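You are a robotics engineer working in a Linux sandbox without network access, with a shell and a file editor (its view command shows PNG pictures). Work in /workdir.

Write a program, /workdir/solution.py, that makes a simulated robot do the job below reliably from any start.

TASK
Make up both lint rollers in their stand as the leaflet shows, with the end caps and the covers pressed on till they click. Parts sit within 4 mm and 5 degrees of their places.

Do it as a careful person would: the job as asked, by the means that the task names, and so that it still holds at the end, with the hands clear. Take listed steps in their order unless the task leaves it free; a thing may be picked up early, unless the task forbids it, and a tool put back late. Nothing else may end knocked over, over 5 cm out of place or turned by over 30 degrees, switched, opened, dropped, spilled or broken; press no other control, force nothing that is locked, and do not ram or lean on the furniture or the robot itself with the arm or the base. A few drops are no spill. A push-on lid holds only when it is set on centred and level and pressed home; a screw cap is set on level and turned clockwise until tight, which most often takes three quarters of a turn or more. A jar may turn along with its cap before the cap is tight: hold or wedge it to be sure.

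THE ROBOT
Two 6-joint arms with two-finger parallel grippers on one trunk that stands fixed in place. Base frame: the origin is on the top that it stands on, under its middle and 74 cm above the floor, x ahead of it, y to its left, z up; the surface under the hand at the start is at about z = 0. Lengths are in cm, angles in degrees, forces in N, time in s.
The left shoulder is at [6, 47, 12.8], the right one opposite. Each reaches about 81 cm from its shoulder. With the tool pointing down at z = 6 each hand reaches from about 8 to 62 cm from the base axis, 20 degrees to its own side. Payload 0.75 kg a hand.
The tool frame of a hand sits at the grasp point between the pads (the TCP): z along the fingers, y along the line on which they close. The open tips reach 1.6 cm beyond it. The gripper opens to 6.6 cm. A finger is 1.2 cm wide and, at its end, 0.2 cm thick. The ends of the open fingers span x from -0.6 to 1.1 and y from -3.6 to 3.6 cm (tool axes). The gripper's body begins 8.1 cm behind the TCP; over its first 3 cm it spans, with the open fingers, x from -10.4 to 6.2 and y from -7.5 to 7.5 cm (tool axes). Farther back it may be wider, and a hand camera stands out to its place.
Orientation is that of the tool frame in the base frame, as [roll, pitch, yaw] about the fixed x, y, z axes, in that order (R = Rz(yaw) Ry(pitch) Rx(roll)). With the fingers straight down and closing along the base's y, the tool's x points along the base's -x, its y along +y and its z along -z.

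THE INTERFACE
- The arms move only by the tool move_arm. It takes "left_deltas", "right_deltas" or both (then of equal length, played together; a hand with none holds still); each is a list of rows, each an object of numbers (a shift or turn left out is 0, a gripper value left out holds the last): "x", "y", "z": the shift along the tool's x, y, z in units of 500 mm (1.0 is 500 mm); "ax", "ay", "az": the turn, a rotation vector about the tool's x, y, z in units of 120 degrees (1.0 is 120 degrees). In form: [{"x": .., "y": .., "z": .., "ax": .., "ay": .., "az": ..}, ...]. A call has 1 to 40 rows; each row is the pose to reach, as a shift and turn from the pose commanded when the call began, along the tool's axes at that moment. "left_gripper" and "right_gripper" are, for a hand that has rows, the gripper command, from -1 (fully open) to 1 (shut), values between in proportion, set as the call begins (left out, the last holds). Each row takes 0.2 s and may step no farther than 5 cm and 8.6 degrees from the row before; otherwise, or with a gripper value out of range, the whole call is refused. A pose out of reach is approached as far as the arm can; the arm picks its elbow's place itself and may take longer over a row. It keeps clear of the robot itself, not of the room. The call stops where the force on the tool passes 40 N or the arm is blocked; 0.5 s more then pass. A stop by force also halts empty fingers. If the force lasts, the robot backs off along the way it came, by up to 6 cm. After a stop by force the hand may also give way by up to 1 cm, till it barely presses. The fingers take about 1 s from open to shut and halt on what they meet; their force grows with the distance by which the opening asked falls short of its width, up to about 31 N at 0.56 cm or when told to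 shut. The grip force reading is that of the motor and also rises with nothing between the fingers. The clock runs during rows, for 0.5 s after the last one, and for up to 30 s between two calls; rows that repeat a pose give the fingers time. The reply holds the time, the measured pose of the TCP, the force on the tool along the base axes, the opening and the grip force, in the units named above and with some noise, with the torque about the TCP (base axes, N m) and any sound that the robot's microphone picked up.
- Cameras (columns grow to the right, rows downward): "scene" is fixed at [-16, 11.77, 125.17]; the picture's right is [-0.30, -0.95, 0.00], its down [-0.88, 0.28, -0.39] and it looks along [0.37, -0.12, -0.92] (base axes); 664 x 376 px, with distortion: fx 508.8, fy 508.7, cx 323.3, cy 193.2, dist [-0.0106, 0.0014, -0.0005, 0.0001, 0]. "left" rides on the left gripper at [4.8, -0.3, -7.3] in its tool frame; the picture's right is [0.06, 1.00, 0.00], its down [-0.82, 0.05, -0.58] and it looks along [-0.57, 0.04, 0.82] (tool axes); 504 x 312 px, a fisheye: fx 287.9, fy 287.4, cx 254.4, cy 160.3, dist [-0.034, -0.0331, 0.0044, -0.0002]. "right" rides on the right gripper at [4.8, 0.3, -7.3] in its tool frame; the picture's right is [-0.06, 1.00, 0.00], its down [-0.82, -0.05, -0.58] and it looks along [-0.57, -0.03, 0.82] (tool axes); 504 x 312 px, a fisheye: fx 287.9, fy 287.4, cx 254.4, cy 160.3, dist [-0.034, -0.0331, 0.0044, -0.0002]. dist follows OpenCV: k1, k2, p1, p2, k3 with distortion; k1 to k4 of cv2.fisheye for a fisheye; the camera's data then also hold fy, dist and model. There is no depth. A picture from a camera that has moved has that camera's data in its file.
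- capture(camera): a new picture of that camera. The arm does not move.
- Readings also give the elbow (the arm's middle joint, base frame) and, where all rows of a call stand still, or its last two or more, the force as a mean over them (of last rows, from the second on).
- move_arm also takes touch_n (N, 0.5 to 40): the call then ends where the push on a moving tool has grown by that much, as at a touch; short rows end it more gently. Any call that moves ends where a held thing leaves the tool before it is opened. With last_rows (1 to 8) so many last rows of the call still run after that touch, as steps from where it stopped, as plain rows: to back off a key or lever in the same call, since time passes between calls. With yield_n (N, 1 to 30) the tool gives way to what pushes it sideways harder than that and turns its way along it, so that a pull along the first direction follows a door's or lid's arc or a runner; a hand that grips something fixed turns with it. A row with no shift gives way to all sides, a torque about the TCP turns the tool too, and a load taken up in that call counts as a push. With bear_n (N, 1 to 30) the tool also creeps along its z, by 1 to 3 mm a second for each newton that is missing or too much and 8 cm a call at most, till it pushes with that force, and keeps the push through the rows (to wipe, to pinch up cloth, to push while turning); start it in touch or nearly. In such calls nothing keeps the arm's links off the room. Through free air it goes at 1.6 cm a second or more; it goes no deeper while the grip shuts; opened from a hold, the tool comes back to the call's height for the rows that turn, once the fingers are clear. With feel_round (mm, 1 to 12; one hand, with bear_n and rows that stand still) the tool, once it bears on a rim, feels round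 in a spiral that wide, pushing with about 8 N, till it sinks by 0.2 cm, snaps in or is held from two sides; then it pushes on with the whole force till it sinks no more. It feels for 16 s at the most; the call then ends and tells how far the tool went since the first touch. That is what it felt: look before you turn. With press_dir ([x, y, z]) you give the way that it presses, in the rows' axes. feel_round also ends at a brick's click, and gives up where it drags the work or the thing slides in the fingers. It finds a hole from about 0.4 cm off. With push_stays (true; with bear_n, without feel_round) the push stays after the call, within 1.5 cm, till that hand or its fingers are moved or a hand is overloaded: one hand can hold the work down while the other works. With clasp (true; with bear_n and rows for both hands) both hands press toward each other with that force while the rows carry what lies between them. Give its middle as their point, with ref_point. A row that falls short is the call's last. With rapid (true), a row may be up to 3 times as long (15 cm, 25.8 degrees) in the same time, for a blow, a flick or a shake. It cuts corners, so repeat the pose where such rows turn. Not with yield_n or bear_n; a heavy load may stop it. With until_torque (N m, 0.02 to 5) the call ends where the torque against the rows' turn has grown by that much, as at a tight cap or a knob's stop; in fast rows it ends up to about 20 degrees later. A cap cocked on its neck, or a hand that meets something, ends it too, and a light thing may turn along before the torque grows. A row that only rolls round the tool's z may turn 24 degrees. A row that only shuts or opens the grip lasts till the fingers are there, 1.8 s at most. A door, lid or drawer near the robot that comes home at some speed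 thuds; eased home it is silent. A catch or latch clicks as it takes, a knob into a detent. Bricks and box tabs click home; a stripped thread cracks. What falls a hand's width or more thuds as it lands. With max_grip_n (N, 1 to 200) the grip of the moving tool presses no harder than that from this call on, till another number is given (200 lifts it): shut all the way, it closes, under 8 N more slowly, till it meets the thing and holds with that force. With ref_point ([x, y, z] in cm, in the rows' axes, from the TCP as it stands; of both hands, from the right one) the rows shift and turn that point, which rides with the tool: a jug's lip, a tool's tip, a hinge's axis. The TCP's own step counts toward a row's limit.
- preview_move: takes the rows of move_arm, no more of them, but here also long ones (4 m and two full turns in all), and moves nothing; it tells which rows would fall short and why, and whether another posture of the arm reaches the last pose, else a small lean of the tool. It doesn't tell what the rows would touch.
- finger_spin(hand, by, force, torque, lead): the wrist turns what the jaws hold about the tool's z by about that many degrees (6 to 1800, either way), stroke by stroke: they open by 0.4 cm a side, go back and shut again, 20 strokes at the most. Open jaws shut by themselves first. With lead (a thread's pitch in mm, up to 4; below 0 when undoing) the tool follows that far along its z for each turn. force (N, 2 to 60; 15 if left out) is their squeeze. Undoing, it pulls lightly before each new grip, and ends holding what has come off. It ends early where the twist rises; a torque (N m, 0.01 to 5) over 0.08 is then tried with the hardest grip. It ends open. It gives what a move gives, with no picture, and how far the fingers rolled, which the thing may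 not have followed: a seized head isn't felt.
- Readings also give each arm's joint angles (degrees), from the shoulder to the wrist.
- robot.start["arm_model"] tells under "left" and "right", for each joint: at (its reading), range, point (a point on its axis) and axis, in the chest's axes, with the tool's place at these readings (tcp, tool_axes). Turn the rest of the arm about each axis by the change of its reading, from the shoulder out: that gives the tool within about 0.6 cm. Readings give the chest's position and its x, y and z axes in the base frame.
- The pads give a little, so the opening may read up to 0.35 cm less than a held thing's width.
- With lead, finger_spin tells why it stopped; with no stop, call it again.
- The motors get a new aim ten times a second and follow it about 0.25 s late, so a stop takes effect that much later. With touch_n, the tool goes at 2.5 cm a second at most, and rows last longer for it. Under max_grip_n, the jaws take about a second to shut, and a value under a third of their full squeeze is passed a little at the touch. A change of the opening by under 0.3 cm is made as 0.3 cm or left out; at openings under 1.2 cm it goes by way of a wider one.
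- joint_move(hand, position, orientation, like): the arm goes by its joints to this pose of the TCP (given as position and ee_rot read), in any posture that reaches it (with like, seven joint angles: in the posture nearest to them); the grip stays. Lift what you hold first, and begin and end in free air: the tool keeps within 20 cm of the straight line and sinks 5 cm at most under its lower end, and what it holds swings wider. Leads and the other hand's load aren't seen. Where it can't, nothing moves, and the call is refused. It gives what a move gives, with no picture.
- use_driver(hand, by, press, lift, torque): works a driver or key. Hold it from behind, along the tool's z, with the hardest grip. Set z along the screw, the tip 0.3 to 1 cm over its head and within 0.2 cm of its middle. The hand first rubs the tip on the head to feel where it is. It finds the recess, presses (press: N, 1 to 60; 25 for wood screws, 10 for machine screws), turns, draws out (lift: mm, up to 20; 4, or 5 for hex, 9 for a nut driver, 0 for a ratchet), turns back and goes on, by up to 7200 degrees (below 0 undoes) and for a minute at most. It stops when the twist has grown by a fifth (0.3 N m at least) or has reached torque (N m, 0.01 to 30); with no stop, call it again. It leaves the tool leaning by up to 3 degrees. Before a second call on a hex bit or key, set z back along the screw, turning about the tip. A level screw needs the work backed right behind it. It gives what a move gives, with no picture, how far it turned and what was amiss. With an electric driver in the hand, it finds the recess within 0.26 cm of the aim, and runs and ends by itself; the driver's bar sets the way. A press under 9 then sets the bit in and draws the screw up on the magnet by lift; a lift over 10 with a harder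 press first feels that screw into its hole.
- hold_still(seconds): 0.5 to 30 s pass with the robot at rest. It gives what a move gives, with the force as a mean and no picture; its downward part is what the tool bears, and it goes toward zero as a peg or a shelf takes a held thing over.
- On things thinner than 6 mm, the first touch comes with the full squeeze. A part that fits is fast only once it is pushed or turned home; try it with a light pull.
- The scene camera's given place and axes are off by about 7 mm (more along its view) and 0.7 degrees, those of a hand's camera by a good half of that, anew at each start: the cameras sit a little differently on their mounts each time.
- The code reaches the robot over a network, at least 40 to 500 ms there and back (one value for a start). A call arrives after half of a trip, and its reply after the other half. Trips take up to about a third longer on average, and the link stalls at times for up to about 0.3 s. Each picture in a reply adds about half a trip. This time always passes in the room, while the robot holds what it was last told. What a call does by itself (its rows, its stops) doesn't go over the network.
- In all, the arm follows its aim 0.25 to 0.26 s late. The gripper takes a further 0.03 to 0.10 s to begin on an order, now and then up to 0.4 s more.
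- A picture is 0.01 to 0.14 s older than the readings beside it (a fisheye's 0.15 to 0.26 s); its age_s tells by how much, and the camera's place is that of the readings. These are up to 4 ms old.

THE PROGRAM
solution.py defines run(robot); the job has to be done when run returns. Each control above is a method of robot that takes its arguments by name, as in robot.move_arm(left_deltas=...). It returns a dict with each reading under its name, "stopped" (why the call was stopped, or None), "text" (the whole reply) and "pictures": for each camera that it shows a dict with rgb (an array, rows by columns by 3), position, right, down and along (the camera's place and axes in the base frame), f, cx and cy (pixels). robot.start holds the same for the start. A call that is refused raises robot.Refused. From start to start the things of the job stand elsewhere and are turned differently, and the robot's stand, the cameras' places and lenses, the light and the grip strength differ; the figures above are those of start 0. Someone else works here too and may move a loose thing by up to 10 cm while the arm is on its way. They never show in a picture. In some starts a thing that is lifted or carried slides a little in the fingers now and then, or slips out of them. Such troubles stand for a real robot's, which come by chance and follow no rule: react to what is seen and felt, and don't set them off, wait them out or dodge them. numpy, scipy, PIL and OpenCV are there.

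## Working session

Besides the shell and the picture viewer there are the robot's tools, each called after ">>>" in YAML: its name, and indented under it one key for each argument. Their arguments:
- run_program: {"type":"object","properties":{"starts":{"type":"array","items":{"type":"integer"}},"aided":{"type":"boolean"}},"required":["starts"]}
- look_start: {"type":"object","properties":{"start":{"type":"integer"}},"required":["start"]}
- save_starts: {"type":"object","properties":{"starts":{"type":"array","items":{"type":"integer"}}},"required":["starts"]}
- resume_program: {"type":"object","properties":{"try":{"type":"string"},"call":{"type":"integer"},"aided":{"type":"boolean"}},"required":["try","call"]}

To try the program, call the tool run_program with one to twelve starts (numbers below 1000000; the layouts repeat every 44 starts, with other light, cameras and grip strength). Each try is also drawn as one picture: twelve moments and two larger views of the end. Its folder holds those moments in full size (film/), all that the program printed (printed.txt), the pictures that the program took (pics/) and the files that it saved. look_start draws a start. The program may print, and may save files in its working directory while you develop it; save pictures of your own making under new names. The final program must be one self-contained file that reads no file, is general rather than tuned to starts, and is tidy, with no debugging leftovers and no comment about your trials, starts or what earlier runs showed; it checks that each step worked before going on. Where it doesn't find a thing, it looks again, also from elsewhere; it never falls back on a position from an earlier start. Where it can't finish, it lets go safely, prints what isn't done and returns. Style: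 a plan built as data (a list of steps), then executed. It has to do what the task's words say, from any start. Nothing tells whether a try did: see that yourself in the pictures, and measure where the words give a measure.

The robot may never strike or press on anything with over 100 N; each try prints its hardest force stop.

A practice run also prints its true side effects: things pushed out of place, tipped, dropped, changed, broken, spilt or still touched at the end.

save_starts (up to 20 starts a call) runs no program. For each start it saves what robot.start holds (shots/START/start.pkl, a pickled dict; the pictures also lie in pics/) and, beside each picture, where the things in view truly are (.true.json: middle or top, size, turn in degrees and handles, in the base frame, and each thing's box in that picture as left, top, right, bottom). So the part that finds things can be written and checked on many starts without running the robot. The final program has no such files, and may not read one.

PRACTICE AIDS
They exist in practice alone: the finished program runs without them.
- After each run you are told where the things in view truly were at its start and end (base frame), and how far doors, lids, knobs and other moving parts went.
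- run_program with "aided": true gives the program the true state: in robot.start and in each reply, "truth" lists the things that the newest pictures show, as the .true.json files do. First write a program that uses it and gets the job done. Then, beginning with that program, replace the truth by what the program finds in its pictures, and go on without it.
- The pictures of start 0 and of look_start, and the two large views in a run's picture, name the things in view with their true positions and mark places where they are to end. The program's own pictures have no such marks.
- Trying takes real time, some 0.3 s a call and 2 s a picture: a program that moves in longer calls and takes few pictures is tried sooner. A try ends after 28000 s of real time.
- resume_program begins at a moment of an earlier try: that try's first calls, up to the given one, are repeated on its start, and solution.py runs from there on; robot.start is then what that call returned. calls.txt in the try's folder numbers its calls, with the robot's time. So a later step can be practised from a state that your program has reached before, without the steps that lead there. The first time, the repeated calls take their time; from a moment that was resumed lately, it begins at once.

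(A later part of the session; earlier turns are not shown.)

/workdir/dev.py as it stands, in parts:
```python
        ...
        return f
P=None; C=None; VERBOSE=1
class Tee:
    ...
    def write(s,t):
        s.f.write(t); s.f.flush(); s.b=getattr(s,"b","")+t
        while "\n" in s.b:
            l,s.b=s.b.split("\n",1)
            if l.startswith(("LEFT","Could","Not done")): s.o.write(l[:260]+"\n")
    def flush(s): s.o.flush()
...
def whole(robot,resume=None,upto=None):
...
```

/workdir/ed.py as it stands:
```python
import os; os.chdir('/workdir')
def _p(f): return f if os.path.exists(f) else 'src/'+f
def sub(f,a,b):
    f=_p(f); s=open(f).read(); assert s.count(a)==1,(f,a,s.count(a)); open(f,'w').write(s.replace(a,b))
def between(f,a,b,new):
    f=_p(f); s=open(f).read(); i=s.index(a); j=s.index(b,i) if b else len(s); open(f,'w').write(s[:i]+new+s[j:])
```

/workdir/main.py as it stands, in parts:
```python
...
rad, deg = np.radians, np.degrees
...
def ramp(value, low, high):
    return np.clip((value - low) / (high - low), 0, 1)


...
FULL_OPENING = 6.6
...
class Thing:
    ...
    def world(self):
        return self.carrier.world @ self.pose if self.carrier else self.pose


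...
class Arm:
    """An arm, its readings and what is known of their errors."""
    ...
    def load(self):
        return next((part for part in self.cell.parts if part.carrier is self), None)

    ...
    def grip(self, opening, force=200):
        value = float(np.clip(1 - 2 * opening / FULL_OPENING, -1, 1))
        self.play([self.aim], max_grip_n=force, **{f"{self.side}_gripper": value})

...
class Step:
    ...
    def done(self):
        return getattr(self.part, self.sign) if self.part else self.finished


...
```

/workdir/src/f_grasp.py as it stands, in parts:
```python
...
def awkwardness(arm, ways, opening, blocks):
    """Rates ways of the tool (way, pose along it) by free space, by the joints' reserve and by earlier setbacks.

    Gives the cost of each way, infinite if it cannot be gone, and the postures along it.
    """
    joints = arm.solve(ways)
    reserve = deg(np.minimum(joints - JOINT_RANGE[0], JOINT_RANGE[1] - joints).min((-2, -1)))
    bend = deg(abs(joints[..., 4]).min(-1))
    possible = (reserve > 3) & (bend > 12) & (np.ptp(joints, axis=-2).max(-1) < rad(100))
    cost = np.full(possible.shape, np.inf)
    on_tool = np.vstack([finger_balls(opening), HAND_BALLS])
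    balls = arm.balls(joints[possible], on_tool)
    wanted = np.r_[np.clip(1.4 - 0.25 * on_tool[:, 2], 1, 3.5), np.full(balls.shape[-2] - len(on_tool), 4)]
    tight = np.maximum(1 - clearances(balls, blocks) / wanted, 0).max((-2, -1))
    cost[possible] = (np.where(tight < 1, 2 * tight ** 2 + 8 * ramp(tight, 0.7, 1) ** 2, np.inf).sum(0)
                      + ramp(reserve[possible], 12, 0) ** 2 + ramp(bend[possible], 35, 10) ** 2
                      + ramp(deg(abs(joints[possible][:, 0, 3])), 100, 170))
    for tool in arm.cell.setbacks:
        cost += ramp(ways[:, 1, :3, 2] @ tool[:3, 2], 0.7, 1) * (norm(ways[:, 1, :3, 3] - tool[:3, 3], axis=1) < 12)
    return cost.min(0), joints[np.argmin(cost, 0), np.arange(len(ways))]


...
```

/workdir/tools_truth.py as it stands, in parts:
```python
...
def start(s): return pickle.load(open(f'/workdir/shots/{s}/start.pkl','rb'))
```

```bash
cd /workdir && python3 - <<'E'
from ed import *
sub('f_grasp.py','''    bend = deg(abs(joints[..., 4]).min(-1))
''','''    elbow, bend = deg(joints[..., 2].min(-1)), deg(abs(joints[..., 4]).min(-1))
''')
sub('f_grasp.py','''                      + ramp(deg(abs(joints[possible][:, 0, 3])), 100, 170))''','''                      + 4 * ramp(elbow[possible], 45, 28) ** 2 + ramp(deg(abs(joints[possible][:, 0, 3])), 100, 170))''')
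E
sh build.sh; (python3 t32.py 0 > my/o0.txt 2>&1 &) ; python3 t32.py 1 > my/o1.txt 2>&1; sleep 12; cat my/o0.txt my/o1.txt | sort -n | cut -c1-150 > my/after.txt; cat my/after.txt
python3 - <<'E'
import glob,pickle,numpy as np
e=[];s=[]
for f in glob.glob('runs/032*/fit*.pkl')[::3]:
    for v in pickle.load(open(f,'rb'))['views']: e.append(np.degrees(v['states'][v['side']=='right'][0][2]))
for d in glob.glob('runs/032*'):
    f=sorted(glob.glob(d+'/id*.pkl'))[0]; s.append([round(np.degrees(v['states'][v['side']=='right'][0][2])) for v in pickle.load(open(f,'rb'))['views']])
print(np.histogram(e,[0,20,25,30,35,40,50,180])); print(s[0],s[5])
E
```

```text
0 push large cap left p75 e46
0 push large cover left p75 e47
0 push small cap right p85 e50
0 push small cover right p75 e63
1 push large cap left p75 e46
1 push large cover left p75 e47
1 push small cap right p85 e50
1 push small cover right p75 e63
2 large cover right p30 open 6.6 take 0.5 e60 cl 0.91 blk 19 ball 10 | put 3.5 e71 cl 0.68 blk 22 ball 34
10 large cover right p30 open 6.6 take 0.3 e72 cl 0.91 blk 19 ball 11 | put 3.5 e44 cl 0.68 blk 22 ball 34
13 large cover left p-0 open 5.9 take 4.3 e43 cl 0.23 blk 1 ball 1 | put 0.0 e107 cl 1.26 blk 16 ball 5
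15 large cover right p30 open 5.9 take 5.6 e45 cl 0.14 blk 5 ball 2 | put 2.1 e75 cl 0.93 blk 22 ball 34
19 large cover left p-0 open 6.6 take 1.8 e35 cl 0.83 blk 19 ball 5 | put 0.0 e107 cl 1.38 blk 16 ball 8
35 large cap right p65 open 5.6 take 3.6 e93 cl 0.65 blk 19 ball 27 | put 0.0 e46 cl 0.97 blk 16 ball 3
39 large cap left p45 open 4.5 take 6.7 e43 cl 0.20 blk 1 ball 2 | put 0.1 e75 cl 0.88 blk 16 ball 2
40 large cover left p45 open 6.6 take 1.9 e40 cl 0.42 blk 1 ball 0 | put 0.0 e64 cl 1.47 blk 16 ball 13
42 push large cap left p65 e49
42 push large cover right p65 e59
42 push small cap right p85 e64
42 push small cover right p85 e63
43 small cap right p45 open 3.5 take 5.7 e69 cl 0.22 blk 0 ball 0 | put 0.1 e101 cl 0.88 blk 23 ball 1
(array([  0,   0,   1,   2,   5,  31, 256]), array([  0,  20,  25,  30,  35,  40,  50, 180]))
[90, 84, 105, 72, 125, 98, 132, 75, 92, 85, 107, 74, 127, 99, 134, 78, 128, 126, 131, 90, 90, 77, 108, 47, 85, 131] [89, 83, 106, 72, 126, 98, 132, 75, 92, 86, 107, 74, 127, 99, 134, 78, 136, 111, 132, 91, 88, 64, 116, 76, 81, 60]
```

```bash
cd /workdir && cat >> dev.py <<'E'
def with_drops(robot,kinds=('handle','roll','cap','cover'),early=0.5):
    rng=np.random.default_rng(int(abs(sum(robot.start['left_position'])*1e3+sum(robot.start['right_ft_force'])*1e5))); done=set(); _swing=Arm.swing
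    def swing(s,joints):
        p=s.load
        if p and p.name not in done and p.kind in kinds:
            done.add(p.name); share=0 if rng.random()<early else rng.uniform(.1,.35)
            if share: _swing(s,s.joints+share*(joints-s.joints))
            print('  DROP',p.name,'share %.2f'%share,'at',p.middle,'tilt %.0f'%deg(np.arccos(p.world[2,2])))
            s.grip(FULL_OPENING); s.grip(0,10)
        _swing(s,joints)
    Arm.swing=swing
E
python3 - <<'E'
from ed import *
sub('dev.py','''if l.startswith(("LEFT","Could","Not done")): s.o.write''','''if l.startswith(("LEFT","Could","Not done")) and not (QUIET and "left the fingers" in l): s.o.write''')
sub('dev.py','VERBOSE=1','VERBOSE=1; QUIET=0')
E
cat > solution.py <<'E'
import sys; sys.path.insert(0,'/workdir')
import dev
def run(robot): dev.QUIET=1; dev.with_drops(robot); dev.whole(robot)
E
```

```text
(no output)
```

>>> run_program:
  starts: [132,134,136,139,142,145,147,151]
  aided: true

```text
start 132: the program ran to its end; ended at 1819 s after 1183 calls; force stops 0; side effects: none; picture: runs/033_start132/film.png
truly, at the start (base frame, cm): large roller handle middle [32.3, 26.0, 4.2], turned -90.0 degrees; large sticky roll middle [41.8, -28.0, 5.8], turned -64.0 degrees; small roller handle middle [31.3, 15.9, 4.2], turned -90.0 degrees; small sticky roll middle [11.7, -26.4, 4.0], turned 137.0 degrees; large end cap middle [47.6, 14.2, 1.6], turned -178.0 degrees; large roller cover middle [46.2, -20.2, 3.4], turned -165.0 degrees; small end cap middle [30.5, -15.1, 1.6], turned 9.0 degrees; small roller cover middle [34.1, -25.6, 2.9], turned 168.0 degrees; lint roller stand middle [29.5, -1.0, 3.3], turned -90.0 degrees; lint roller board middle [32.5, -1.0, 2.2],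 turned -90.0 degrees; lint roller leaflet middle [62.0, -1.0, 13.3], turned -90.0 degrees
truly, at the end (base frame, cm): large roller handle middle [30.1, 3.8, 12.3], turned -162.0 degrees; large sticky roll middle [30.0, 3.8, 16.6], turned 20.0 degrees; small roller handle middle [30.1, -5.8, 11.3], turned 118.0 degrees; small sticky roll middle [30.1, -5.8, 15.6], turned -24.0 degrees; large end cap middle [30.1, 3.8, 22.5], turned -177.0 degrees; large roller cover middle [30.1, 3.8, 17.4], turned -138.0 degrees; small end cap middle [30.1, -5.8, 20.5], turned -72.0 degrees; small roller cover middle [30.1, -5.8, 16.4], turned -171.0 degrees
LEFT t=1819 [] RETRIES [('set the small handle in its place', 2), ('set the large handle in its place', 2), ('set the large roll in its place', 2), ('set the small roll in its place', 2), ('set the large cap in its place', 2), ('set the small cap in its place'

start 134: the program ran to its end; ended at 1716 s after 1231 calls; force stops 0; side effects: none; picture: runs/033_start134/film.png
truly, at the start (base frame, cm): large roller handle middle [27.3, 25.9, 4.2], turned -90.0 degrees; large sticky roll middle [15.4, -14.2, 5.8], turned 16.0 degrees; small roller handle middle [26.3, 15.9, 4.2], turned -90.0 degrees; small sticky roll middle [22.4, -30.6, 4.8], turned -158.0 degrees; large end cap middle [34.8, 3.0, 1.6], turned -56.0 degrees; large roller cover middle [34.5, -13.7, 3.4], turned -96.0 degrees; small end cap middle [39.7, -22.9, 1.6], turned -75.0 degrees; small roller cover middle [31.6, -36.0, 2.9], turned 133.0 degrees; lint roller stand middle [24.5, -1.0, 3.3], turned -90.0 degrees; lint roller board middle [27.5, -1.0, 2.2], turned -90.0 degrees; lint roller leaflet middle [57.0, -1.0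, 13.3], turned -90.0 degrees
truly, at the end (base frame, cm): large roller handle middle [25.1, 3.8, 12.3], turned 163.0 degrees; large sticky roll middle [25.1, 3.7, 16.6], turned -27.0 degrees; small roller handle middle [24.9, -5.9, 11.3], turned 110.0 degrees; small sticky roll middle [24.9, -5.9, 15.6], turned 91.0 degrees; large end cap middle [25.1, 3.8, 22.5], turned -9.0 degrees; large roller cover middle [25.1, 3.8, 17.4], turned -36.0 degrees; small end cap middle [24.7, -6.0, 20.5], turned -152.0 degrees; small roller cover middle [24.8, -5.9, 16.4], turned -2.0 degrees
Could not set the large cover in its place: the large cover is not where it was.
Could not press the small cover on till it clicks: a move of the right arm ended early (out of reach).
Could not stand the roller with the small cover upright: the roller with the small cover still leans.
LEFT t=1716 [] RETRIES [('set the small handle in its place', 2), ('set the large handle in its place', 2), ('set the large roll in its place', 2), ('set the small roll in its place', 2), ('set the large cap in its place', 2), ('set the small cap in its place'

start 136: the program ran to its end; ended at 1443 s after 1157 calls; force stops 0; side effects: none; picture: runs/033_start136/film.png
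truly, at the start (base frame, cm): large roller handle middle [32.3, 20.9, 4.2], turned -90.0 degrees; large sticky roll middle [45.8, -28.6, 5.8], turned 164.0 degrees; small roller handle middle [31.3, 10.9, 4.2], turned -90.0 degrees; small sticky roll middle [24.4, -33.7, 4.8], turned 165.0 degrees; large end cap middle [41.1, -0.3, 1.6], turned -79.0 degrees; large roller cover middle [44.2, -18.8, 3.4], turned -110.0 degrees; small end cap middle [45.3, 7.6, 1.6], turned -60.0 degrees; small roller cover middle [34.8, -41.8, 2.9], turned -142.0 degrees; lint roller stand middle [29.5, -6.0, 3.3], turned -90.0 degrees; lint roller board middle [32.5, -6.0, 2.2], turned -90.0 degrees; lint roller leaflet middle [62.3, -4.5, 13.3], turned -90.0 degrees
truly, at the end (base frame, cm): large roller handle middle [30.1, -1.2, 12.3], turned 118.0 degrees; large sticky roll middle [30.1, -1.2, 16.6], turned -151.0 degrees; small roller handle middle [30.1, -10.8, 11.3], turned 121.0 degrees; small sticky roll middle [30.2, -10.8, 15.6], turned -136.0 degrees; large end cap middle [30.1, -1.2, 22.5], turned -69.0 degrees; large roller cover middle [30.1, -1.2, 17.4], turned 164.0 degrees; small end cap middle [30.1, -10.8, 20.5], turned -31.0 degrees; small roller cover middle [30.1, -10.8, 16.4], turned 147.0 degrees
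Could not set the large cap in its place: the large cap is not where it was.
LEFT t=1443 [] RETRIES [('set the small handle in its place', 2), ('set the large handle in its place', 2), ('set the large roll in its place', 2), ('set the small roll in its place', 2), ('set the large cap in its place', 3), ('set the small cap in its place'

start 139: the program ran to its end; ended at 2966 s after 1933 calls; force stops 0; side effects: lint large roll on the floor; picture: runs/033_start139/film.png
truly, at the start (base frame, cm): large roller handle middle [32.3, 31.0, 4.2], turned -90.0 degrees; large sticky roll middle [20.3, -10.2, 5.8], turned -117.0 degrees; small roller handle middle [31.3, 20.9, 4.2], turned -90.0 degrees; small sticky roll middle [14.3, -20.0, 4.0], turned 88.0 degrees; large end cap middle [38.5, 10.6, 1.6], turned -100.0 degrees; large roller cover middle [33.3, -13.0, 3.4], turned 21.0 degrees; small end cap middle [45.6, 7.4, 1.6], turned 46.0 degrees; small roller cover middle [44.8, -21.5, 2.9], turned 156.0 degrees; lint roller stand middle [29.5, 4.0, 3.3], turned -90.0 degrees; lint roller board middle [32.5, 4.0, 2.2], turned -90.0 degrees; lint roller leaflet middle [62.0, 4.0, 13.3], turned -90.0 degrees
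truly, at the end (base frame, cm): large roller handle middle [30.1, 8.8, 12.3], turned -137.0 degrees; large sticky roll middle [-37.6, 24.3, -71.9], turned -113.0 degrees; small roller handle middle [30.1, -0.8, 11.3], turned -5.0 degrees; small sticky roll middle [14.3, -20.0, 4.0], turned 88.0 degrees; large end cap middle [38.5, 10.6, 1.6], turned -100.0 degrees; large roller cover middle [32.0, -9.0, 3.4], turned 108.0 degrees; small end cap middle [45.6, 7.4, 1.6], turned 46.0 degrees; small roller cover middle [44.5, -21.5, 2.9], turned -173.0 degrees
Could not set the large roll in its place: the large roll is not on its seat.
Could not set the large roll in its place: the large roll is not on its seat.
Could not set the large roll in its place: there is no way to grip the large roll.
Could not set the large roll in its place: the large roll is not on its seat.
Could not set the large roll in its place: the large roll is not where it was.
Could not set the large roll in its place: the large roll is not on its seat.
Could not set the large roll in its place: the large roll is not where it was.
Could not set the large roll in its place: the large roll is not on its seat.
Could not set the large roll in its place: the large roll is not where it was.
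LEFT t=2966 ['set the large roll in its place', 'set the small roll in its place', 'set the large cap in its place', 'press the large cap on till it clicks', 'set the small cap in its place', 'press the small cap on till it clicks', 'set the large cover in its

start 142: the program ran to its end; ended at 1710 s after 1272 calls; force stops 0; side effects: none; picture: runs/033_start142/film.png
truly, at the start (base frame, cm): large roller handle middle [32.3, 30.9, 4.2], turned -90.0 degrees; large sticky roll middle [43.9, -24.6, 5.8], turned -162.0 degrees; small roller handle middle [31.3, 20.9, 4.2], turned -90.0 degrees; small sticky roll middle [22.5, -29.3, 4.8], turned 65.0 degrees; large end cap middle [42.5, 12.7, 1.6], turned 41.0 degrees; large roller cover middle [40.2, -6.1, 3.4], turned -152.0 degrees; small end cap middle [39.8, 5.6, 1.6], turned 150.0 degrees; small roller cover middle [32.5, -21.6, 2.9], turned 176.0 degrees; lint roller stand middle [29.5, 4.0, 3.3], turned -90.0 degrees; lint roller board middle [32.5, 4.0, 2.2], turned -90.0 degrees
truly, at the end (base frame, cm): large roller handle middle [30.1, 8.8, 12.3], turned 159.0 degrees; large sticky roll middle [30.2, 8.8, 16.6], turned 152.0 degrees; small roller handle middle [30.1, -0.8, 11.3], turned 132.0 degrees; small sticky roll middle [30.1, -0.8, 15.6], turned 61.0 degrees; large end cap middle [30.1, 8.8, 22.5], turned 68.0 degrees; large roller cover middle [30.1, 8.8, 17.4], turned 162.0 degrees; small end cap middle [30.1, -0.8, 20.5], turned -117.0 degrees; small roller cover middle [30.1, -0.8, 16.4], turned 153.0 degrees
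Could not set the large roll in its place: the large roll did not go on.
LEFT t=1710 [] RETRIES [('set the small handle in its place', 2), ('set the large handle in its place', 2), ('set the large roll in its place', 3), ('set the small roll in its place', 2), ('set the large cap in its place', 2), ('set the small cap in its place'

start 145: the program ran to its end; ended at 1169 s after 760 calls; force stops 0; side effects: none; picture: runs/033_start145/film.png
truly, at the start (base frame, cm): large roller handle middle [32.3, 35.9, 4.2], turned -90.0 degrees; large sticky roll middle [29.7, -18.1, 5.8], turned -168.0 degrees; small roller handle middle [31.3, 25.9, 4.2], turned -90.0 degrees; small sticky roll middle [17.7, -20.4, 4.8], turned 83.0 degrees; large end cap middle [39.5, 6.7, 1.6], turned -17.0 degrees; large roller cover middle [42.4, -4.3, 3.4], turned 72.0 degrees; small end cap middle [45.7, 21.4, 1.6], turned 57.0 degrees; small roller cover middle [40.4, -26.1, 2.9], turned -80.0 degrees
truly, at the end (base frame, cm): large roller handle middle [30.0, 13.9, 12.3], turned -103.0 degrees; large sticky roll middle [30.1, 13.8, 16.6], turned -145.0 degrees; small roller handle middle [30.1, 4.3, 11.3], turned 70.0 degrees; small sticky roll middle [30.2, 4.2, 15.6], turned -13.0 degrees; large end cap middle [39.5, 6.7, 1.6], turned -16.0 degrees; large roller cover middle [38.6, -2.5, 3.4], turned 155.0 degrees; small end cap middle [45.7, 21.4, 1.6], turned 57.0 degrees; small roller cover middle [40.0, -26.2, 2.9], turned -164.0 degrees
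Could not set the small roll in its place: the small roll did not go on.
Could not set the large cap in its place: there is no way to grip the large cap.
Could not set the large cap in its place: there is no way to grip the large cap.
Could not set the large cap in its place: there is no way to grip the large cap.
Could not set the large cap in its place: there is no way to grip the large cap.
Could not set the large cap in its place: there is no way to grip the large cap.
Could not set the large cap in its place: there is no way to grip the large cap.
Could not set the large cap in its place: there is no way to grip the large cap.
Could not set the large cap in its place: there is no way to grip the large cap.
Could not set the large cap in its place: there is no way to grip the large cap.
Could not set the large cap in its place: there is no way to grip the large cap.
LEFT t=1169 ['set the large cap in its place', 'press the large cap on till it clicks', 'set the small cap in its place', 'press the small cap on till it clicks', 'set the large cover in its place', 'press the large cover on till it clicks', 'set the small cov

start 147: the program ran to its end; ended at 1765 s after 1283 calls; force stops 0; side effects: none; picture: runs/033_start147/film.png
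truly, at the start (base frame, cm): large roller handle middle [27.3, 25.9, 4.2], turned -90.0 degrees; large sticky roll middle [22.2, -16.6, 5.8], turned -26.0 degrees; small roller handle middle [26.3, 15.9, 4.2], turned -90.0 degrees; small sticky roll middle [5.9, -20.9, 1.6], turned 87.0 degrees; large end cap middle [37.7, -10.4, 1.6], turned 149.0 degrees; large roller cover middle [45.3, -17.7, 2.6], turned 0.0 degrees; small end cap middle [42.6, 17.1, 1.6], turned -132.0 degrees; small roller cover middle [36.3, -33.3, 2.9], turned -126.0 degrees; lint roller stand middle [24.5, -1.0, 3.3], turned -90.0 degrees; lint roller board middle [27.5, -1.0, 2.2], turned -90.0 degrees; lint roller leaflet middle [57.0, -1.0, 13.3], turned -90.0 degrees
truly, at the end (base frame, cm): large roller handle middle [25.1, 3.8, 12.3], turned 93.0 degrees; large sticky roll middle [25.2, 3.8, 16.6], turned -66.0 degrees; small roller handle middle [25.1, -5.8, 11.3], turned 90.0 degrees; small sticky roll middle [25.1, -5.8, 15.6], turned 170.0 degrees; large end cap middle [25.1, 3.8, 22.5], turned 38.0 degrees; large roller cover middle [45.3, -17.7, 2.6], turned 0.0 degrees; small end cap middle [45.4, 13.9, 0.8], turned -81.0 degrees; small roller cover middle [36.3, -33.3, 2.9], turned -126.0 degrees
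Could not set the small handle in its place: the small handle did not go on.
Could not set the small cap in its place: the small cap did not go on.
Could not set the small cap in its place: the small cap did not go on.
Could not set the small cap in its place: the small cap did not go on.
Could not set the small cap in its place: the small cap did not go on.
Could not set the small cap in its place: the small cap did not go on.
Could not set the small cap in its place: the small cap did not go on.
Could not set the small cap in its place: the small cap did not go on.
Could not set the small cap in its place: the small cap did not go on.
Could not set the small cap in its place: the small cap did not go on.
LEFT t=1765 ['set the small cap in its place', 'press the small cap on till it clicks', 'set the large cover in its place', 'press the large cover on till it clicks', 'set the small cover in its place', 'press the small cover on till it clicks', 'stand the rol

start 151: the program ran to its end; ended at 1994 s after 1359 calls; force stops 0; side effects: none; picture: runs/033_start151/film.png
truly, at the start (base frame, cm): large roller handle middle [32.3, 26.0, 4.2], turned -90.0 degrees; large sticky roll middle [29.8, -22.1, 5.8], turned -50.0 degrees; small roller handle middle [31.3, 15.9, 4.2], turned -90.0 degrees; small sticky roll middle [23.6, -33.9, 4.8], turned 179.0 degrees; large end cap middle [44.6, 12.3, 1.6], turned -78.0 degrees; large roller cover middle [42.2, 1.6, 3.4], turned -132.0 degrees; small end cap middle [38.9, -11.3, 1.6], turned -166.0 degrees; small roller cover middle [47.2, -29.6, 2.9], turned -141.0 degrees; lint roller stand middle [29.5, -1.0, 3.3], turned -90.0 degrees; lint roller board middle [32.5, -1.0, 2.2],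 turned -90.0 degrees; lint roller leaflet middle [62.0, -1.0, 13.3], turned -90.0 degrees
truly, at the end (base frame, cm): large roller handle middle [30.1, 3.8, 12.3], turned 124.0 degrees; large sticky roll middle [30.0, 3.8, 16.6], turned -137.0 degrees; small roller handle middle [30.1, -5.8, 11.3], turned 38.0 degrees; small sticky roll middle [30.1, -5.8, 15.6], turned -117.0 degrees; large end cap middle [30.1, 3.8, 22.5], turned -125.0 degrees; large roller cover middle [30.1, 3.8, 17.4], turned 163.0 degrees; small end cap middle [30.1, -5.8, 20.5], turned 112.0 degrees; small roller cover middle [30.1, -5.8, 16.4], turned -154.0 degrees
Could not set the small handle in its place: the small handle is not where it was.
Could not set the small handle in its place: the small handle is not where it was.
Could not set the small handle in its place: the small handle is not where it was.
Could not set the small handle in its place: the small handle is not where it was.
Could not set the small handle in its place: the small handle is not where it was.
Could not set the small handle in its place: the small handle is not where it was.
Could not set the small handle in its place: the small handle is not where it was.
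Could not set the small handle in its place: the small handle is not where it was.
LEFT t=1994 [] RETRIES [('set the small handle in its place', 10), ('set the large handle in its place', 2), ('set the large roll in its place', 2), ('set the small roll in its place', 2), ('set the large cap in its place', 2), ('set the small cap in its place
```

```bash
cd /workdir; for s in 132 134 136 139 142 145 147 151; do echo "## $s"; awk '/DROP/{printf "%s %s sh %s z%s %s %s", $2,$3,$5,substr($0,index($0,"at")+2,22),$(NF-1),$NF; n=$2" "$3; w=1} w&&index($0,"     "n){print " ->",substr($0,length(n)+6,120); w=0} w&&/MISSING/{print " MISSING"; w=0}' runs/033_start$s/log.txt | cut -c1-190; done
```

```text
## 132
small handle sh 0.00 z [30.82 16.   10.75] t tilt 90 ->  [30.92 16.01  4.09] axis [ 1. -0.  0.] true [31.2, 16.0, 4.2] tilt 90 (#154) err [-0.02 -0.02 -0.11]
large handle sh 0.18 z [31.75 24.41 11.13] t tilt 91 ->  [31.17 24.46  3.34] axis [ 0.97 -0.21 -0.15] true [31.4, 24.5, 3.4] tilt 98 (#238) err [-0.02 -0.08 -0.04]
large roll sh 0.14 z [ 41.11 -27.37  12.44 tilt 7 ->  [ 42.34 -34.91   2.8 ] axis [-0.15  0.99 -0.01] true [42.7, -34.8, 2.8] tilt 90 (#360) err [ 0.11 -0.12  0.04]
small roll sh 0.23 z [ 15.09 -20.32  12.47 tilt 7 ->  [  9.31 -18.76   1.56] axis [-0.98  0.22 -0.  ] true [9.7, -18.9, 1.6] tilt 90 (#476) err [ 0.01 -0.   -0.  ]
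large cap sh 0.16 z [46.71 11.66 11.02] t tilt 1 ->  [46.47 11.71  1.51] axis [-0.06  0.04  1.  ] true [46.7, 11.8, 1.6] tilt 0 (#571) err [ 0.05 -0.09 -0.05]
small cap sh 0.29 z [ 30.   -14.83   9.34 tilt 3 ->  [ 29.97 -14.82   1.56] axis [ 0.03 -0.08  1.  ] true [30.3, -14.8, 1.6] tilt 0 (#699) err [ 0.06 -0.08  0.  ]
large cover sh 0.00 z [ 45.51 -20.55   9.94 tilt 90 ->  [ 45.23 -20.46   3.3 ] axis [ 0.9  -0.43 -0.02] true [45.6, -20.4, 3.4] tilt 90 (#860) err [ 0.04 -0.06 -0.06]
small cover sh 0.00 z [ 33.56 -26.81   9.74 tilt 90 ->  [ 33.62 -26.62   2.93] axis [ 0.27  0.96 -0.  ] true [34.0, -26.6, 2.9] tilt 90 (#1044) err [ 0.05 -0.06  0.07]
## 134
small handle sh 0.00 z [26.02 16.04 10.83] t tilt 90 ->  [26.27 16.26  4.14] axis [ 1. -0.  0.] true [26.5, 16.0, 4.2] tilt 90 (#152) err [-0.01  0.02 -0.06]
large handle sh 0.00 z [26.85 26.17 11.06] t tilt 90 ->  [27.13 26.24  4.12] axis [1.   0.   0.01] true [27.4, 26.0, 4.2] tilt 90 (#234) err [ 0.01 -0.02 -0.07]
large roll sh 0.00 z [ 14.94 -14.11  12.45 tilt 1 ->  [ 14.98 -14.05   5.68] axis [-0.  0.  1.] true [15.3, -14.3, 5.8] tilt 0 (#336) err [ 0.67 -0.08 -0.29]
small roll sh 0.29 z [ 25.36 -26.22  14.23 tilt 5 ->  [ 20.11 -23.2    2.34] axis [-0.87  0.49 -0.03] true [20.4, -23.5, 2.4] tilt 90 (#454) err [ 0.95  0.12 -0.23]
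large cap sh 0.30 z [35.83  3.53 10.33] t tilt 9 ->  [35.9   3.39  1.65] axis [-0.02 -0.05  1.  ] true [36.1, 3.2, 1.6] tilt 0 (#567) err [ 0.3   0.44 -0.12]
small cap sh 0.14 z [ 39.43 -22.1    9.39 tilt 4 ->  [ 39.89 -22.33   1.6 ] axis [-0.02 -0.09  1.  ] true [40.2, -22.5, 1.6] tilt 0 (#698) err [ 0.9   0.54 -0.17]
large cover sh 0.00 z [ 33.3  -13.65   9.33 tilt 90 ->  [ 31.79 -13.44   3.36] axis [-0.03  1.   -0.01] true [32.0, -13.7, 3.4] tilt 90 (#858) err [ 0.77  0.4  -0.21]
small cover sh 0.00 z [ 31.07 -34.11   9.85 tilt 91 ->  [ 31.31 -31.91   2.94] axis [-0.97 -0.23 -0.01] true [31.6, -32.1, 2.9] tilt 90 (#1020) err [ 1.19  0.32 -0.12]
## 136
small handle sh 0.23 z [30.76  9.05 11.33] t tilt 92 ->  [30.77 10.07  3.16] axis [0.97 0.2  0.17] true [30.9, 9.8, 3.3] tilt 80 (#156) err [-0.02 -0.08 -0.14]
large handle sh 0.00 z [31.9  21.23 10.75] t tilt 90 ->  [32.23 21.29  4.08] axis [1.   0.01 0.  ] true [32.5, 20.9, 4.2] tilt 90 (#244) err [ 0.22  0.   -0.08]
large roll sh 0.28 z [ 44.5  -26.91  12.58 tilt 12 ->  [ 46.74 -34.84   2.86] axis [ 0.09  1.   -0.  ] true [46.1, -35.4, 2.9] tilt 90 (#362) err [0.34 0.03 0.02]
small roll sh 0.00 z [ 24.81 -33.4   11.62 tilt 1 ->  [ 24.95 -33.42   4.69] axis [0.   0.01 1.  ] true [24.3, -33.6, 4.8] tilt 0 (#489) err [ 0.37 -0.13 -0.05]
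large cap sh 0.00 z [40.89  0.16  7.56] t tilt 2 ->  [41.11  0.04  1.54] axis [-0.05  0.04  1.  ] true [41.0, -0.4, 1.6] tilt 0 (#602) err [ 0.17 -0.03  0.01]
small cap sh 0.35 z [44.96  6.33  9.59] t tilt 12 ->  [45.51  6.9   1.48] axis [0.02 0.08 1.  ] true [45.5, 6.4, 1.6] tilt 0 (#739) err [ 0.13 -0.02 -0.05]
large cover sh 0.00 z [ 40.38 -16.9    9.47 tilt 93 ->  [ 41.47 -17.87   3.43] axis [ 0.29  0.96 -0.01] true [41.1, -18.4, 3.4] tilt 90 (#864) err [0.24 0.05 0.1 ]
small cover sh 0.26 z [ 35.28 -35.76  11.23 tilt 77 ->  [ 35.09 -34.03   2.82] axis [ 0.64  0.77 -0.01] true [34.5, -34.4, 2.9] tilt 90 (#1023) err [ 0.3  -0.05 -0.01]
## 139
small handle sh 0.31 z [32.   22.88 10.06] t tilt 85 ->  [32.68 26.82  2.91] axis [ 0.99  0.01 -0.13] true [32.3, 26.6, 2.9] tilt 98 (#159) err [-0.   -0.1   0.01]
large handle sh 0.16 z [31.84 29.67 11.07] t tilt 93 ->  [31.45 29.48  3.45] axis [ 0.96 -0.25 -0.15] true [31.0, 29.2, 3.5] tilt 99 (#253) err [ 0.16 -0.04 -0.02]
large roll sh 0.00 z [21.07 -9.77 12.04] t tilt 1 ->  MISSING
## 142
small handle sh 0.00 z [30.95 20.86 10.62] t tilt 90 ->  [31.19 20.97  4.16] axis [1. 0. 0.] true [31.3, 21.1, 4.2] tilt 90 (#149) err [ 0.02 -0.06 -0.04]
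large handle sh 0.20 z [31.42 29.24 11.66] t tilt 91 ->  [31.37 28.43  3.53] axis [ 0.93 -0.32 -0.15] true [31.4, 28.5, 3.5] tilt 99 (#237) err [ 0.36 -0.04  0.05]
large roll sh 0.00 z [ 43.69 -24.68  12.44 tilt 1 ->  [ 43.79 -24.68   5.77] axis [-0.01  0.01  1.  ] true [43.8, -24.6, 5.8] tilt 0 (#352) err [ 0.13 -0.03  0.04]
small roll sh 0.18 z [ 26.21 -26.08  13.28 tilt 4 ->  [ 26.51 -26.27   4.68] axis [-0.02  0.01  1.  ] true [26.5, -26.2, 4.8] tilt 0 (#529) err [ 0.15 -0.02 -0.04]
large cap sh 0.15 z [41.64 11.72 10.91] t tilt 3 ->  [41.99 11.74  1.61] axis [-0.02 -0.02  1.  ] true [42.1, 11.9, 1.6] tilt 0 (#641) err [ 0.   -0.11  0.08]
small cap sh 0.26 z [40.62  5.55  8.55] t tilt 14 ->  [41.1   4.42  1.77] axis [-0.11 -0.13  0.99] true [41.2, 4.5, 1.6] tilt 0 (#758) err [ 0.02 -0.02  0.24]
large cover sh 0.00 z [ 43.28 -10.28   9.11 tilt 92 ->  [ 47.25 -15.21   3.41] axis [ 0.74  0.68 -0.01] true [47.2, -15.1, 3.4] tilt 90 (#951) err [ 0.18 -0.05  0.09]
small cover sh 0.22 z [ 33.56 -19.18  10.31 tilt 81 ->  [ 33.92 -19.14   2.85] axis [ 1.   -0.04 -0.03] true [34.0, -19.1, 2.9] tilt 90 (#1105) err [0.06 0.   0.03]
## 145
small handle sh 0.00 z [31.33 26.32 10.92] t tilt 90 ->  [31.58 26.13  4.15] axis [ 1. -0. -0.] true [31.4, 25.9, 4.2] tilt 90 (#156) err [ 0.02  0.06 -0.05]
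large handle sh 0.00 z [32.3  36.21 10.93] t tilt 90 ->  [32.53 36.17  4.09] axis [ 1. -0.  0.] true [32.3, 35.9, 4.2] tilt 90 (#236) err [ 0.23  0.08 -0.12]
large roll sh 0.20 z [ 28.27 -17.96  14.48 tilt 1 ->  [ 28.23 -18.     5.69] axis [ 0. -0.  1.] true [28.3, -18.2, 5.8] tilt 0 (#357) err [-0.64  0.17 -0.11]
small roll sh 0.17 z [ 18.45 -16.51  12.33 tilt 5 ->  [ 12.43 -15.25   2.01] axis [ 0.97 -0.19  0.14] true [12.6, -15.6, 2.0] tilt 96 (#476) err [-0.7   0.52  0.02]
## 147
small handle sh 0.11 z [25.87 15.01 10.91] t tilt 91 ->  [24.37 18.4   2.82] axis [ 0.7   0.7  -0.13] true [24.6, 18.4, 2.8] tilt 98 (#154) err [ 0.05 -0.06  0.02]
large handle sh 0.00 z [26.78 26.14 11.04] t tilt 90 ->  [26.95 26.12  4.04] axis [ 1.    0.01 -0.  ] true [27.3, 26.0, 4.2] tilt 90 (#326) err [-0.03  0.14 -0.14]
large roll sh 0.00 z [ 22.21 -16.63  12.72 tilt 0 ->  [ 22.09 -16.47   5.77] axis [ 0. -0.  1.] true [22.2, -16.5, 5.8] tilt 0 (#435) err [-0.01  0.01  0.02]
small roll sh 0.00 z [  5.88 -21.06   8.55 tilt 90 ->  [  5.94 -21.04   1.63] axis [ 1.   -0.05  0.01] true [6.0, -21.0, 1.6] tilt 90 (#547) err [0.02 0.03 0.08]
large cap sh 0.26 z [39.67 -9.68 14.68] t tilt 4 ->  [39.89 -9.89  1.57] axis [-0.05  0.07  1.  ] true [40.0, -10.0, 1.6] tilt 0 (#664) err [0.03 0.   0.02]
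small cap sh 0.26 z [42.85 14.81 14.13] t tilt 12 ->  [45.2  14.34  1.  ] axis [-0.03  0.05  1.  ] true [45.4, 14.1, 0.8] tilt 180 (#781) err [0.07 0.1  0.25]
## 151
small handle sh 0.31 z [33.77 14.72 11.88] t tilt 77 ->  [34.71 16.14  3.57] axis [0.97 0.12 0.22] true [34.5, 15.7, 3.7] tilt 77 (#165) err [-0.01 -0.03 -0.13]
large handle sh 0.00 z [32.24 26.42 10.9 ] t tilt 90 ->  [32.44 26.42  4.09] axis [1.   0.01 0.  ] true [32.3, 26.0, 4.2] tilt 90 (#481) err [ 0.1   0.02 -0.1 ]
large roll sh 0.22 z [ 32.02 -17.44  15.48 tilt 3 ->  [ 31.83 -17.19   5.75] axis [0.01 0.   1.  ] true [31.3, -17.6, 5.8] tilt 0 (#585) err [-0.05  0.01  0.  ]
small roll sh 0.00 z [ 24.22 -33.66  11.74 tilt 1 ->  [ 24.25 -33.61   4.74] axis [-0. -0.  1.] true [23.6, -33.9, 4.8] tilt 0 (#690) err [-0.12 -0.03 -0.01]
large cap sh 0.18 z [43.12 10.66 12.49] t tilt 1 ->  [43.1  10.75  1.62] axis [ 0.04 -0.05  1.  ] true [42.8, 10.3, 1.6] tilt 0 (#805) err [ 0.02 -0.08  0.07]
small cap sh 0.00 z [ 39.37 -10.69   8.42 tilt 2 ->  [ 39.41 -10.81   1.69] axis [0.05 0.15 0.99] true [39.0, -11.2, 1.6] tilt 0 (#932) err [-0.1  -0.1   0.14]
large cover sh 0.00 z [42.74  2.3   9.72] t tilt 91 ->  [41.39  1.02  3.39] axis [ 0.82 -0.57 -0.  ] true [41.0, 0.5, 3.4] tilt 90 (#1073) err [0.01 0.01 0.04]
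small cover sh 0.11 z [ 46.94 -28.68   9.55 tilt 87 ->  [ 47.01 -28.74   2.88] axis [ 0.84 -0.54 -0.02] true [46.4, -29.3, 2.9] tilt 90 (#1231) err [-0.1  -0.01  0.03]
```

```bash
cd /workdir && awk '/begin set the small cover/{f=1} f' runs/033_start134/log.txt | grep -v -E "mis $|slide creep" | cut -c1-190 | tail -62
```

```text
  #1119 fit small handle 0.63 moved 0.45 cm 0.3 deg true [25.1, -5.8, 11.3] tilt 0 (#1119) err [ 0.4   0.13 -0.17] mis [ 0.4  -0.14  0.31]
  #1119 fit small roll 0.24 moved 0.50 cm 0.3 deg true [25.1, -5.7, 15.6] tilt 0 (#1119) err [ 0.42  0.09 -0.18] mis [ 0.04 -0.01  0.  ]
  #1119 fit small cap 0.45 moved 0.50 cm 0.3 deg true [25.1, -5.8, 20.5] tilt 0 (#1119) err [ 0.43  0.14 -0.13] mis [ 0.04 -0.06  0.  ]
  #1119 fit small handle 0.65 moved 0.40 cm 0.3 deg true [25.1, -5.8, 11.3] tilt 0 (#1119) err [ 0.37  0.06 -0.14] mis [ 0.34 -0.11  0.33]
  #1119 fit small roll 0.24 moved 0.44 cm 0.3 deg true [25.1, -5.7, 15.6] tilt 0 (#1119) err [ 0.4   0.02 -0.13] mis [0.04 0.01 0.  ]
  #1119 fit small cap 0.47 moved 0.43 cm 0.3 deg true [25.1, -5.8, 20.5] tilt 0 (#1119) err [ 0.38  0.1  -0.08] mis [ 0.03 -0.04  0.  ]
  #1119 covered True tint 1.00 of 16 top off [0.42 0.14] true [25.1, -5.8, 16.4] tilt 0 (#1119) err [ 0.4   0.09 -0.07]
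== #1119 t=1551 begin stand the roller with the large cover upright
  #1132 fit large handle 0.56 moved 0.25 cm 0.1 deg true [25.1, 3.8, 12.3] tilt 0 (#1132) err [ 0.17  0.12 -0.18] mis [ 0.19 -0.15  0.11]
  #1132 fit large roll 0.55 moved 0.24 cm 0.1 deg true [25.1, 3.7, 16.6] tilt 0 (#1132) err [ 0.18  0.19 -0.16] mis [0.03 0.02 0.  ]
  #1132 fit large cap 0.16 moved 0.30 cm 0.1 deg true [25.1, 3.8, 22.5] tilt 0 (#1132) err [ 0.17  0.13 -0.15] mis [ 0.02 -0.07  0.  ]
  #1132 fit large handle 0.55 moved 0.19 cm 0.2 deg true [25.1, 3.8, 12.3] tilt 0 (#1132) err [ 0.09  0.09 -0.18] mis [ 0.13 -0.15  0.24]
  #1132 fit large roll 0.44 moved 0.15 cm 0.2 deg true [25.1, 3.7, 16.6] tilt 0 (#1132) err [ 0.09  0.17 -0.12] mis [0.01 0.06 0.  ]
  #1132 fit large cap 0.27 moved 0.30 cm 0.2 deg true [25.1, 3.8, 22.5] tilt 0 (#1132) err [ 0.11  0.04 -0.2 ] mis [ 0.02 -0.12  0.  ]
  #1132 covered True tint 1.00 of 16 top off [0.12 0.05] true [25.1, 3.8, 17.4] tilt 0 (#1132) err [ 0.1   0.07 -0.11]
== #1132 t=1569 begin stand the roller with the small cover upright
  #1145 fit small handle 0.53 moved 0.54 cm 0.2 deg true [25.1, -5.8, 11.3] tilt 0 (#1145) err [ 0.45  0.2  -0.22] mis [ 0.49 -0.19  0.16]
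  #1145 fit small roll 0.47 moved 0.57 cm 0.2 deg true [25.1, -5.7, 15.6] tilt 0 (#1145) err [ 0.46  0.14 -0.23] mis [ 0.03 -0.01  0.  ]
  #1145 fit small cap 0.50 moved 0.56 cm 0.2 deg true [25.1, -5.8, 20.5] tilt 0 (#1145) err [ 0.44  0.2  -0.18] mis [ 0.03 -0.06  0.  ]
  #1145 fit small handle 0.54 moved 0.49 cm 0.2 deg true [25.1, -5.8, 11.3] tilt 0 (#1145) err [ 0.39  0.19 -0.23] mis [ 0.42 -0.2   0.17]
  #1145 fit small roll 0.47 moved 0.52 cm 0.2 deg true [25.1, -5.7, 15.6] tilt 0 (#1145) err [ 0.4   0.13 -0.23] mis [ 0.03 -0.    0.  ]
  #1145 fit small cap 0.52 moved 0.52 cm 0.2 deg true [25.1, -5.8, 20.5] tilt 0 (#1145) err [ 0.39  0.19 -0.18] mis [ 0.03 -0.06  0.  ]
  #1145 covered True tint 1.00 of 16 top off [0.41 0.25] true [25.1, -5.8, 16.4] tilt 0 (#1145) err [ 0.4   0.21 -0.16]
  grasp right h 6.8 pitch 15 cam over tool z [ 0.81  0.53 -0.26] open 6.0 0.5 s
  #1148 refused joint_move it found no way there; nothing moved right [ 75.75 -13.31   0.    71.72  74.77 -17.62  33.92] from [array([ -1. , -16. ,  88.9,  -4.6, 107.3,  -5. ]), array([ 45.4
  #1151 slide reach [ 2.85  1.87 -1.02] left [0.08 0.13 0.31] 0.7 deg F [-1.2 -9.2 -0.1] w 5.95
  #1152 slide reach [0.08 0.13 0.31] left [-0.    0.02 -0.09] 0.3 deg F [-0.7 -0.2 -7.2] w 5.95
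  #1158 slide reach [-0.47 -0.51  0.26] left [-0.09  0.13 -0.04] 0.6 deg F [ 1.4 10.6 -4.5] w 3.95
  #1159 slide reach [-0.09  0.13 -0.04] left [-0.    0.13 -0.06] 0.2 deg F [ 0.4 -0.9  2.3] w 3.95
  #1160 slide reach [-0.    0.13 -0.06] left [ 0.03 -0.04 -0.02] 0.9 deg F [-0.6 -8.5  1.8] w 3.95
  #1161 slide reach [ 0.03 -0.04 -0.02] left [-0.05 -0.    0.06] 0.5 deg F [-0.9 -1.2 -4.4] w 3.95
  #1163 slide let_go [-5.64 -3.7   1.86] left [-0.06 -0.03 -0.32] 0.7 deg F [ 1.2  9.4 -2.1] w 6.06
  #1176 fit small handle 0.56 moved 0.53 cm 0.2 deg true [25.1, -5.8, 11.3] tilt 0 (#1176) err [ 0.47  0.14 -0.2 ] mis [ 0.52 -0.17  0.2 ]
  #1176 fit small roll 0.47 moved 0.55 cm 0.2 deg true [25.2, -5.8, 15.6] tilt 0 (#1176) err [ 0.4   0.14 -0.2 ] mis [ 0.03 -0.    0.  ]
  #1176 fit small cap 0.67 moved 0.52 cm 0.2 deg true [25.1, -5.8, 20.5] tilt 0 (#1176) err [ 0.44  0.12 -0.17] mis [ 0.03 -0.07  0.  ]
  #1176 fit small handle 0.59 moved 0.49 cm 0.2 deg true [25.1, -5.8, 11.3] tilt 0 (#1176) err [ 0.43  0.12 -0.21] mis [ 0.47 -0.18  0.16]
  #1176 fit small roll 0.48 moved 0.51 cm 0.2 deg true [25.2, -5.8, 15.6] tilt 0 (#1176) err [ 0.36  0.13 -0.2 ] mis [0.03 0.01 0.  ]
  #1176 fit small cap 0.66 moved 0.49 cm 0.2 deg true [25.1, -5.8, 20.5] tilt 0 (#1176) err [ 0.41  0.1  -0.16] mis [ 0.03 -0.06  0.  ]
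  #1176 covered True tint 1.00 of 16 top off [0.43 0.12] true [25.1, -5.8, 16.4] tilt 0 (#1176) err [ 0.43  0.1  -0.14]
Could not stand the roller with the small cover upright: the roller with the small cover still leans.
== #1176 t=1640 begin stand the roller with the small cover upright
  #1193 fit small handle 0.19 moved 0.23 cm 0.3 deg true [25.1, -5.8, 11.3] tilt 0 (#1193) err [ 0.19 -0.09 -0.15] mis [ 0.2  -0.12  0.27]
  #1193 fit small roll 0.46 moved 0.22 cm 0.3 deg true [25.2, -5.8, 15.6] tilt 0 (#1193) err [ 0.06 -0.13 -0.15] mis [ 0.03 -0.    0.  ]
  #1193 fit small cap 0.30 moved 0.27 cm 0.3 deg true [25.1, -5.8, 20.5] tilt 0 (#1193) err [ 0.18 -0.14 -0.1 ] mis [ 0.01 -0.05  0.  ]
  #1193 fit small handle 0.71 moved 0.55 cm 0.1 deg true [25.1, -5.8, 11.3] tilt 0 (#1193) err [ 0.49  0.17 -0.19] mis [ 0.52 -0.16  0.12]
  #1193 fit small roll 0.72 moved 0.58 cm 0.1 deg true [25.2, -5.8, 15.6] tilt 0 (#1193) err [ 0.42  0.17 -0.2 ] mis [ 0.03 -0.01  0.  ]
  #1193 fit small cap 0.36 moved 0.56 cm 0.1 deg true [25.1, -5.8, 20.5] tilt 0 (#1193) err [ 0.49  0.15 -0.14] mis [ 0.01 -0.04  0.  ]
  #1193 covered True tint 1.00 of 16 top off [0.5  0.18] true [25.1, -5.8, 16.4] tilt 0 (#1193) err [ 0.49  0.16 -0.12]
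  grasp right h 6.8 pitch 15 cam over tool z [ 0.76  0.6  -0.26] open 6.0 0.6 s
  #1199 slide reach [ 2.61  2.3  -0.82] left [ 0.13 -0.06  0.11] 0.5 deg F [-2.  -8.3  0.7] w 6.01
  #1205 slide reach [-0.5  -0.29  0.12] left [-0.    0.09 -0.23] 0.5 deg F [ 2.1  9.2 -2.5] w 4.03
  #1207 slide let_go [-5.31 -4.19  1.8 ] left [-0.08 -0.1  -0.21] 0.6 deg F [ 0.7  9.2 -2.5] w 6.03
  #1220 fit small handle 0.59 moved 0.30 cm 1.6 deg true [24.9, -5.9, 11.3] tilt 2 (#1220) err [ 0.44  0.15 -0.2 ] mis [ 0.5  -0.17  1.56]
  #1220 fit small roll 0.41 moved 0.27 cm 1.6 deg true [24.9, -5.9, 15.6] tilt 2 (#1220) err [ 0.38  0.13 -0.22] mis [ 0.06 -0.02  0.  ]
  #1220 fit small cap 0.60 moved 0.26 cm 1.6 deg true [24.7, -6.0, 20.5] tilt 2 (#1220) err [ 0.36  0.14 -0.18] mis [ 0.05 -0.08  0.  ]
  #1220 fit small handle 0.61 moved 0.28 cm 1.5 deg true [24.9, -5.9, 11.3] tilt 2 (#1220) err [ 0.41  0.12 -0.21] mis [ 0.46 -0.18  1.52]
  #1220 fit small roll 0.41 moved 0.25 cm 1.5 deg true [24.9, -5.9, 15.6] tilt 2 (#1220) err [ 0.35  0.1  -0.23] mis [ 0.06 -0.01  0.  ]
  #1220 fit small cap 0.61 moved 0.28 cm 1.5 deg true [24.7, -6.0, 20.5] tilt 2 (#1220) err [ 0.33  0.12 -0.2 ] mis [ 0.05 -0.08  0.  ]
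  #1220 covered True tint 1.00 of 16 top off [-0.06 -0.04] true [24.8, -5.9, 16.4] tilt 2 (#1220) err [ 0.38  0.08 -0.14]
== #1220 t=1703 begin draw the hands back
== #1226 t=1716 end
LEFT t=1716 [] RETRIES [('set the small handle in its place', 2), ('set the large handle in its place', 2), ('set the large roll in its place', 2), ('set the small roll in its place', 2), ('
```

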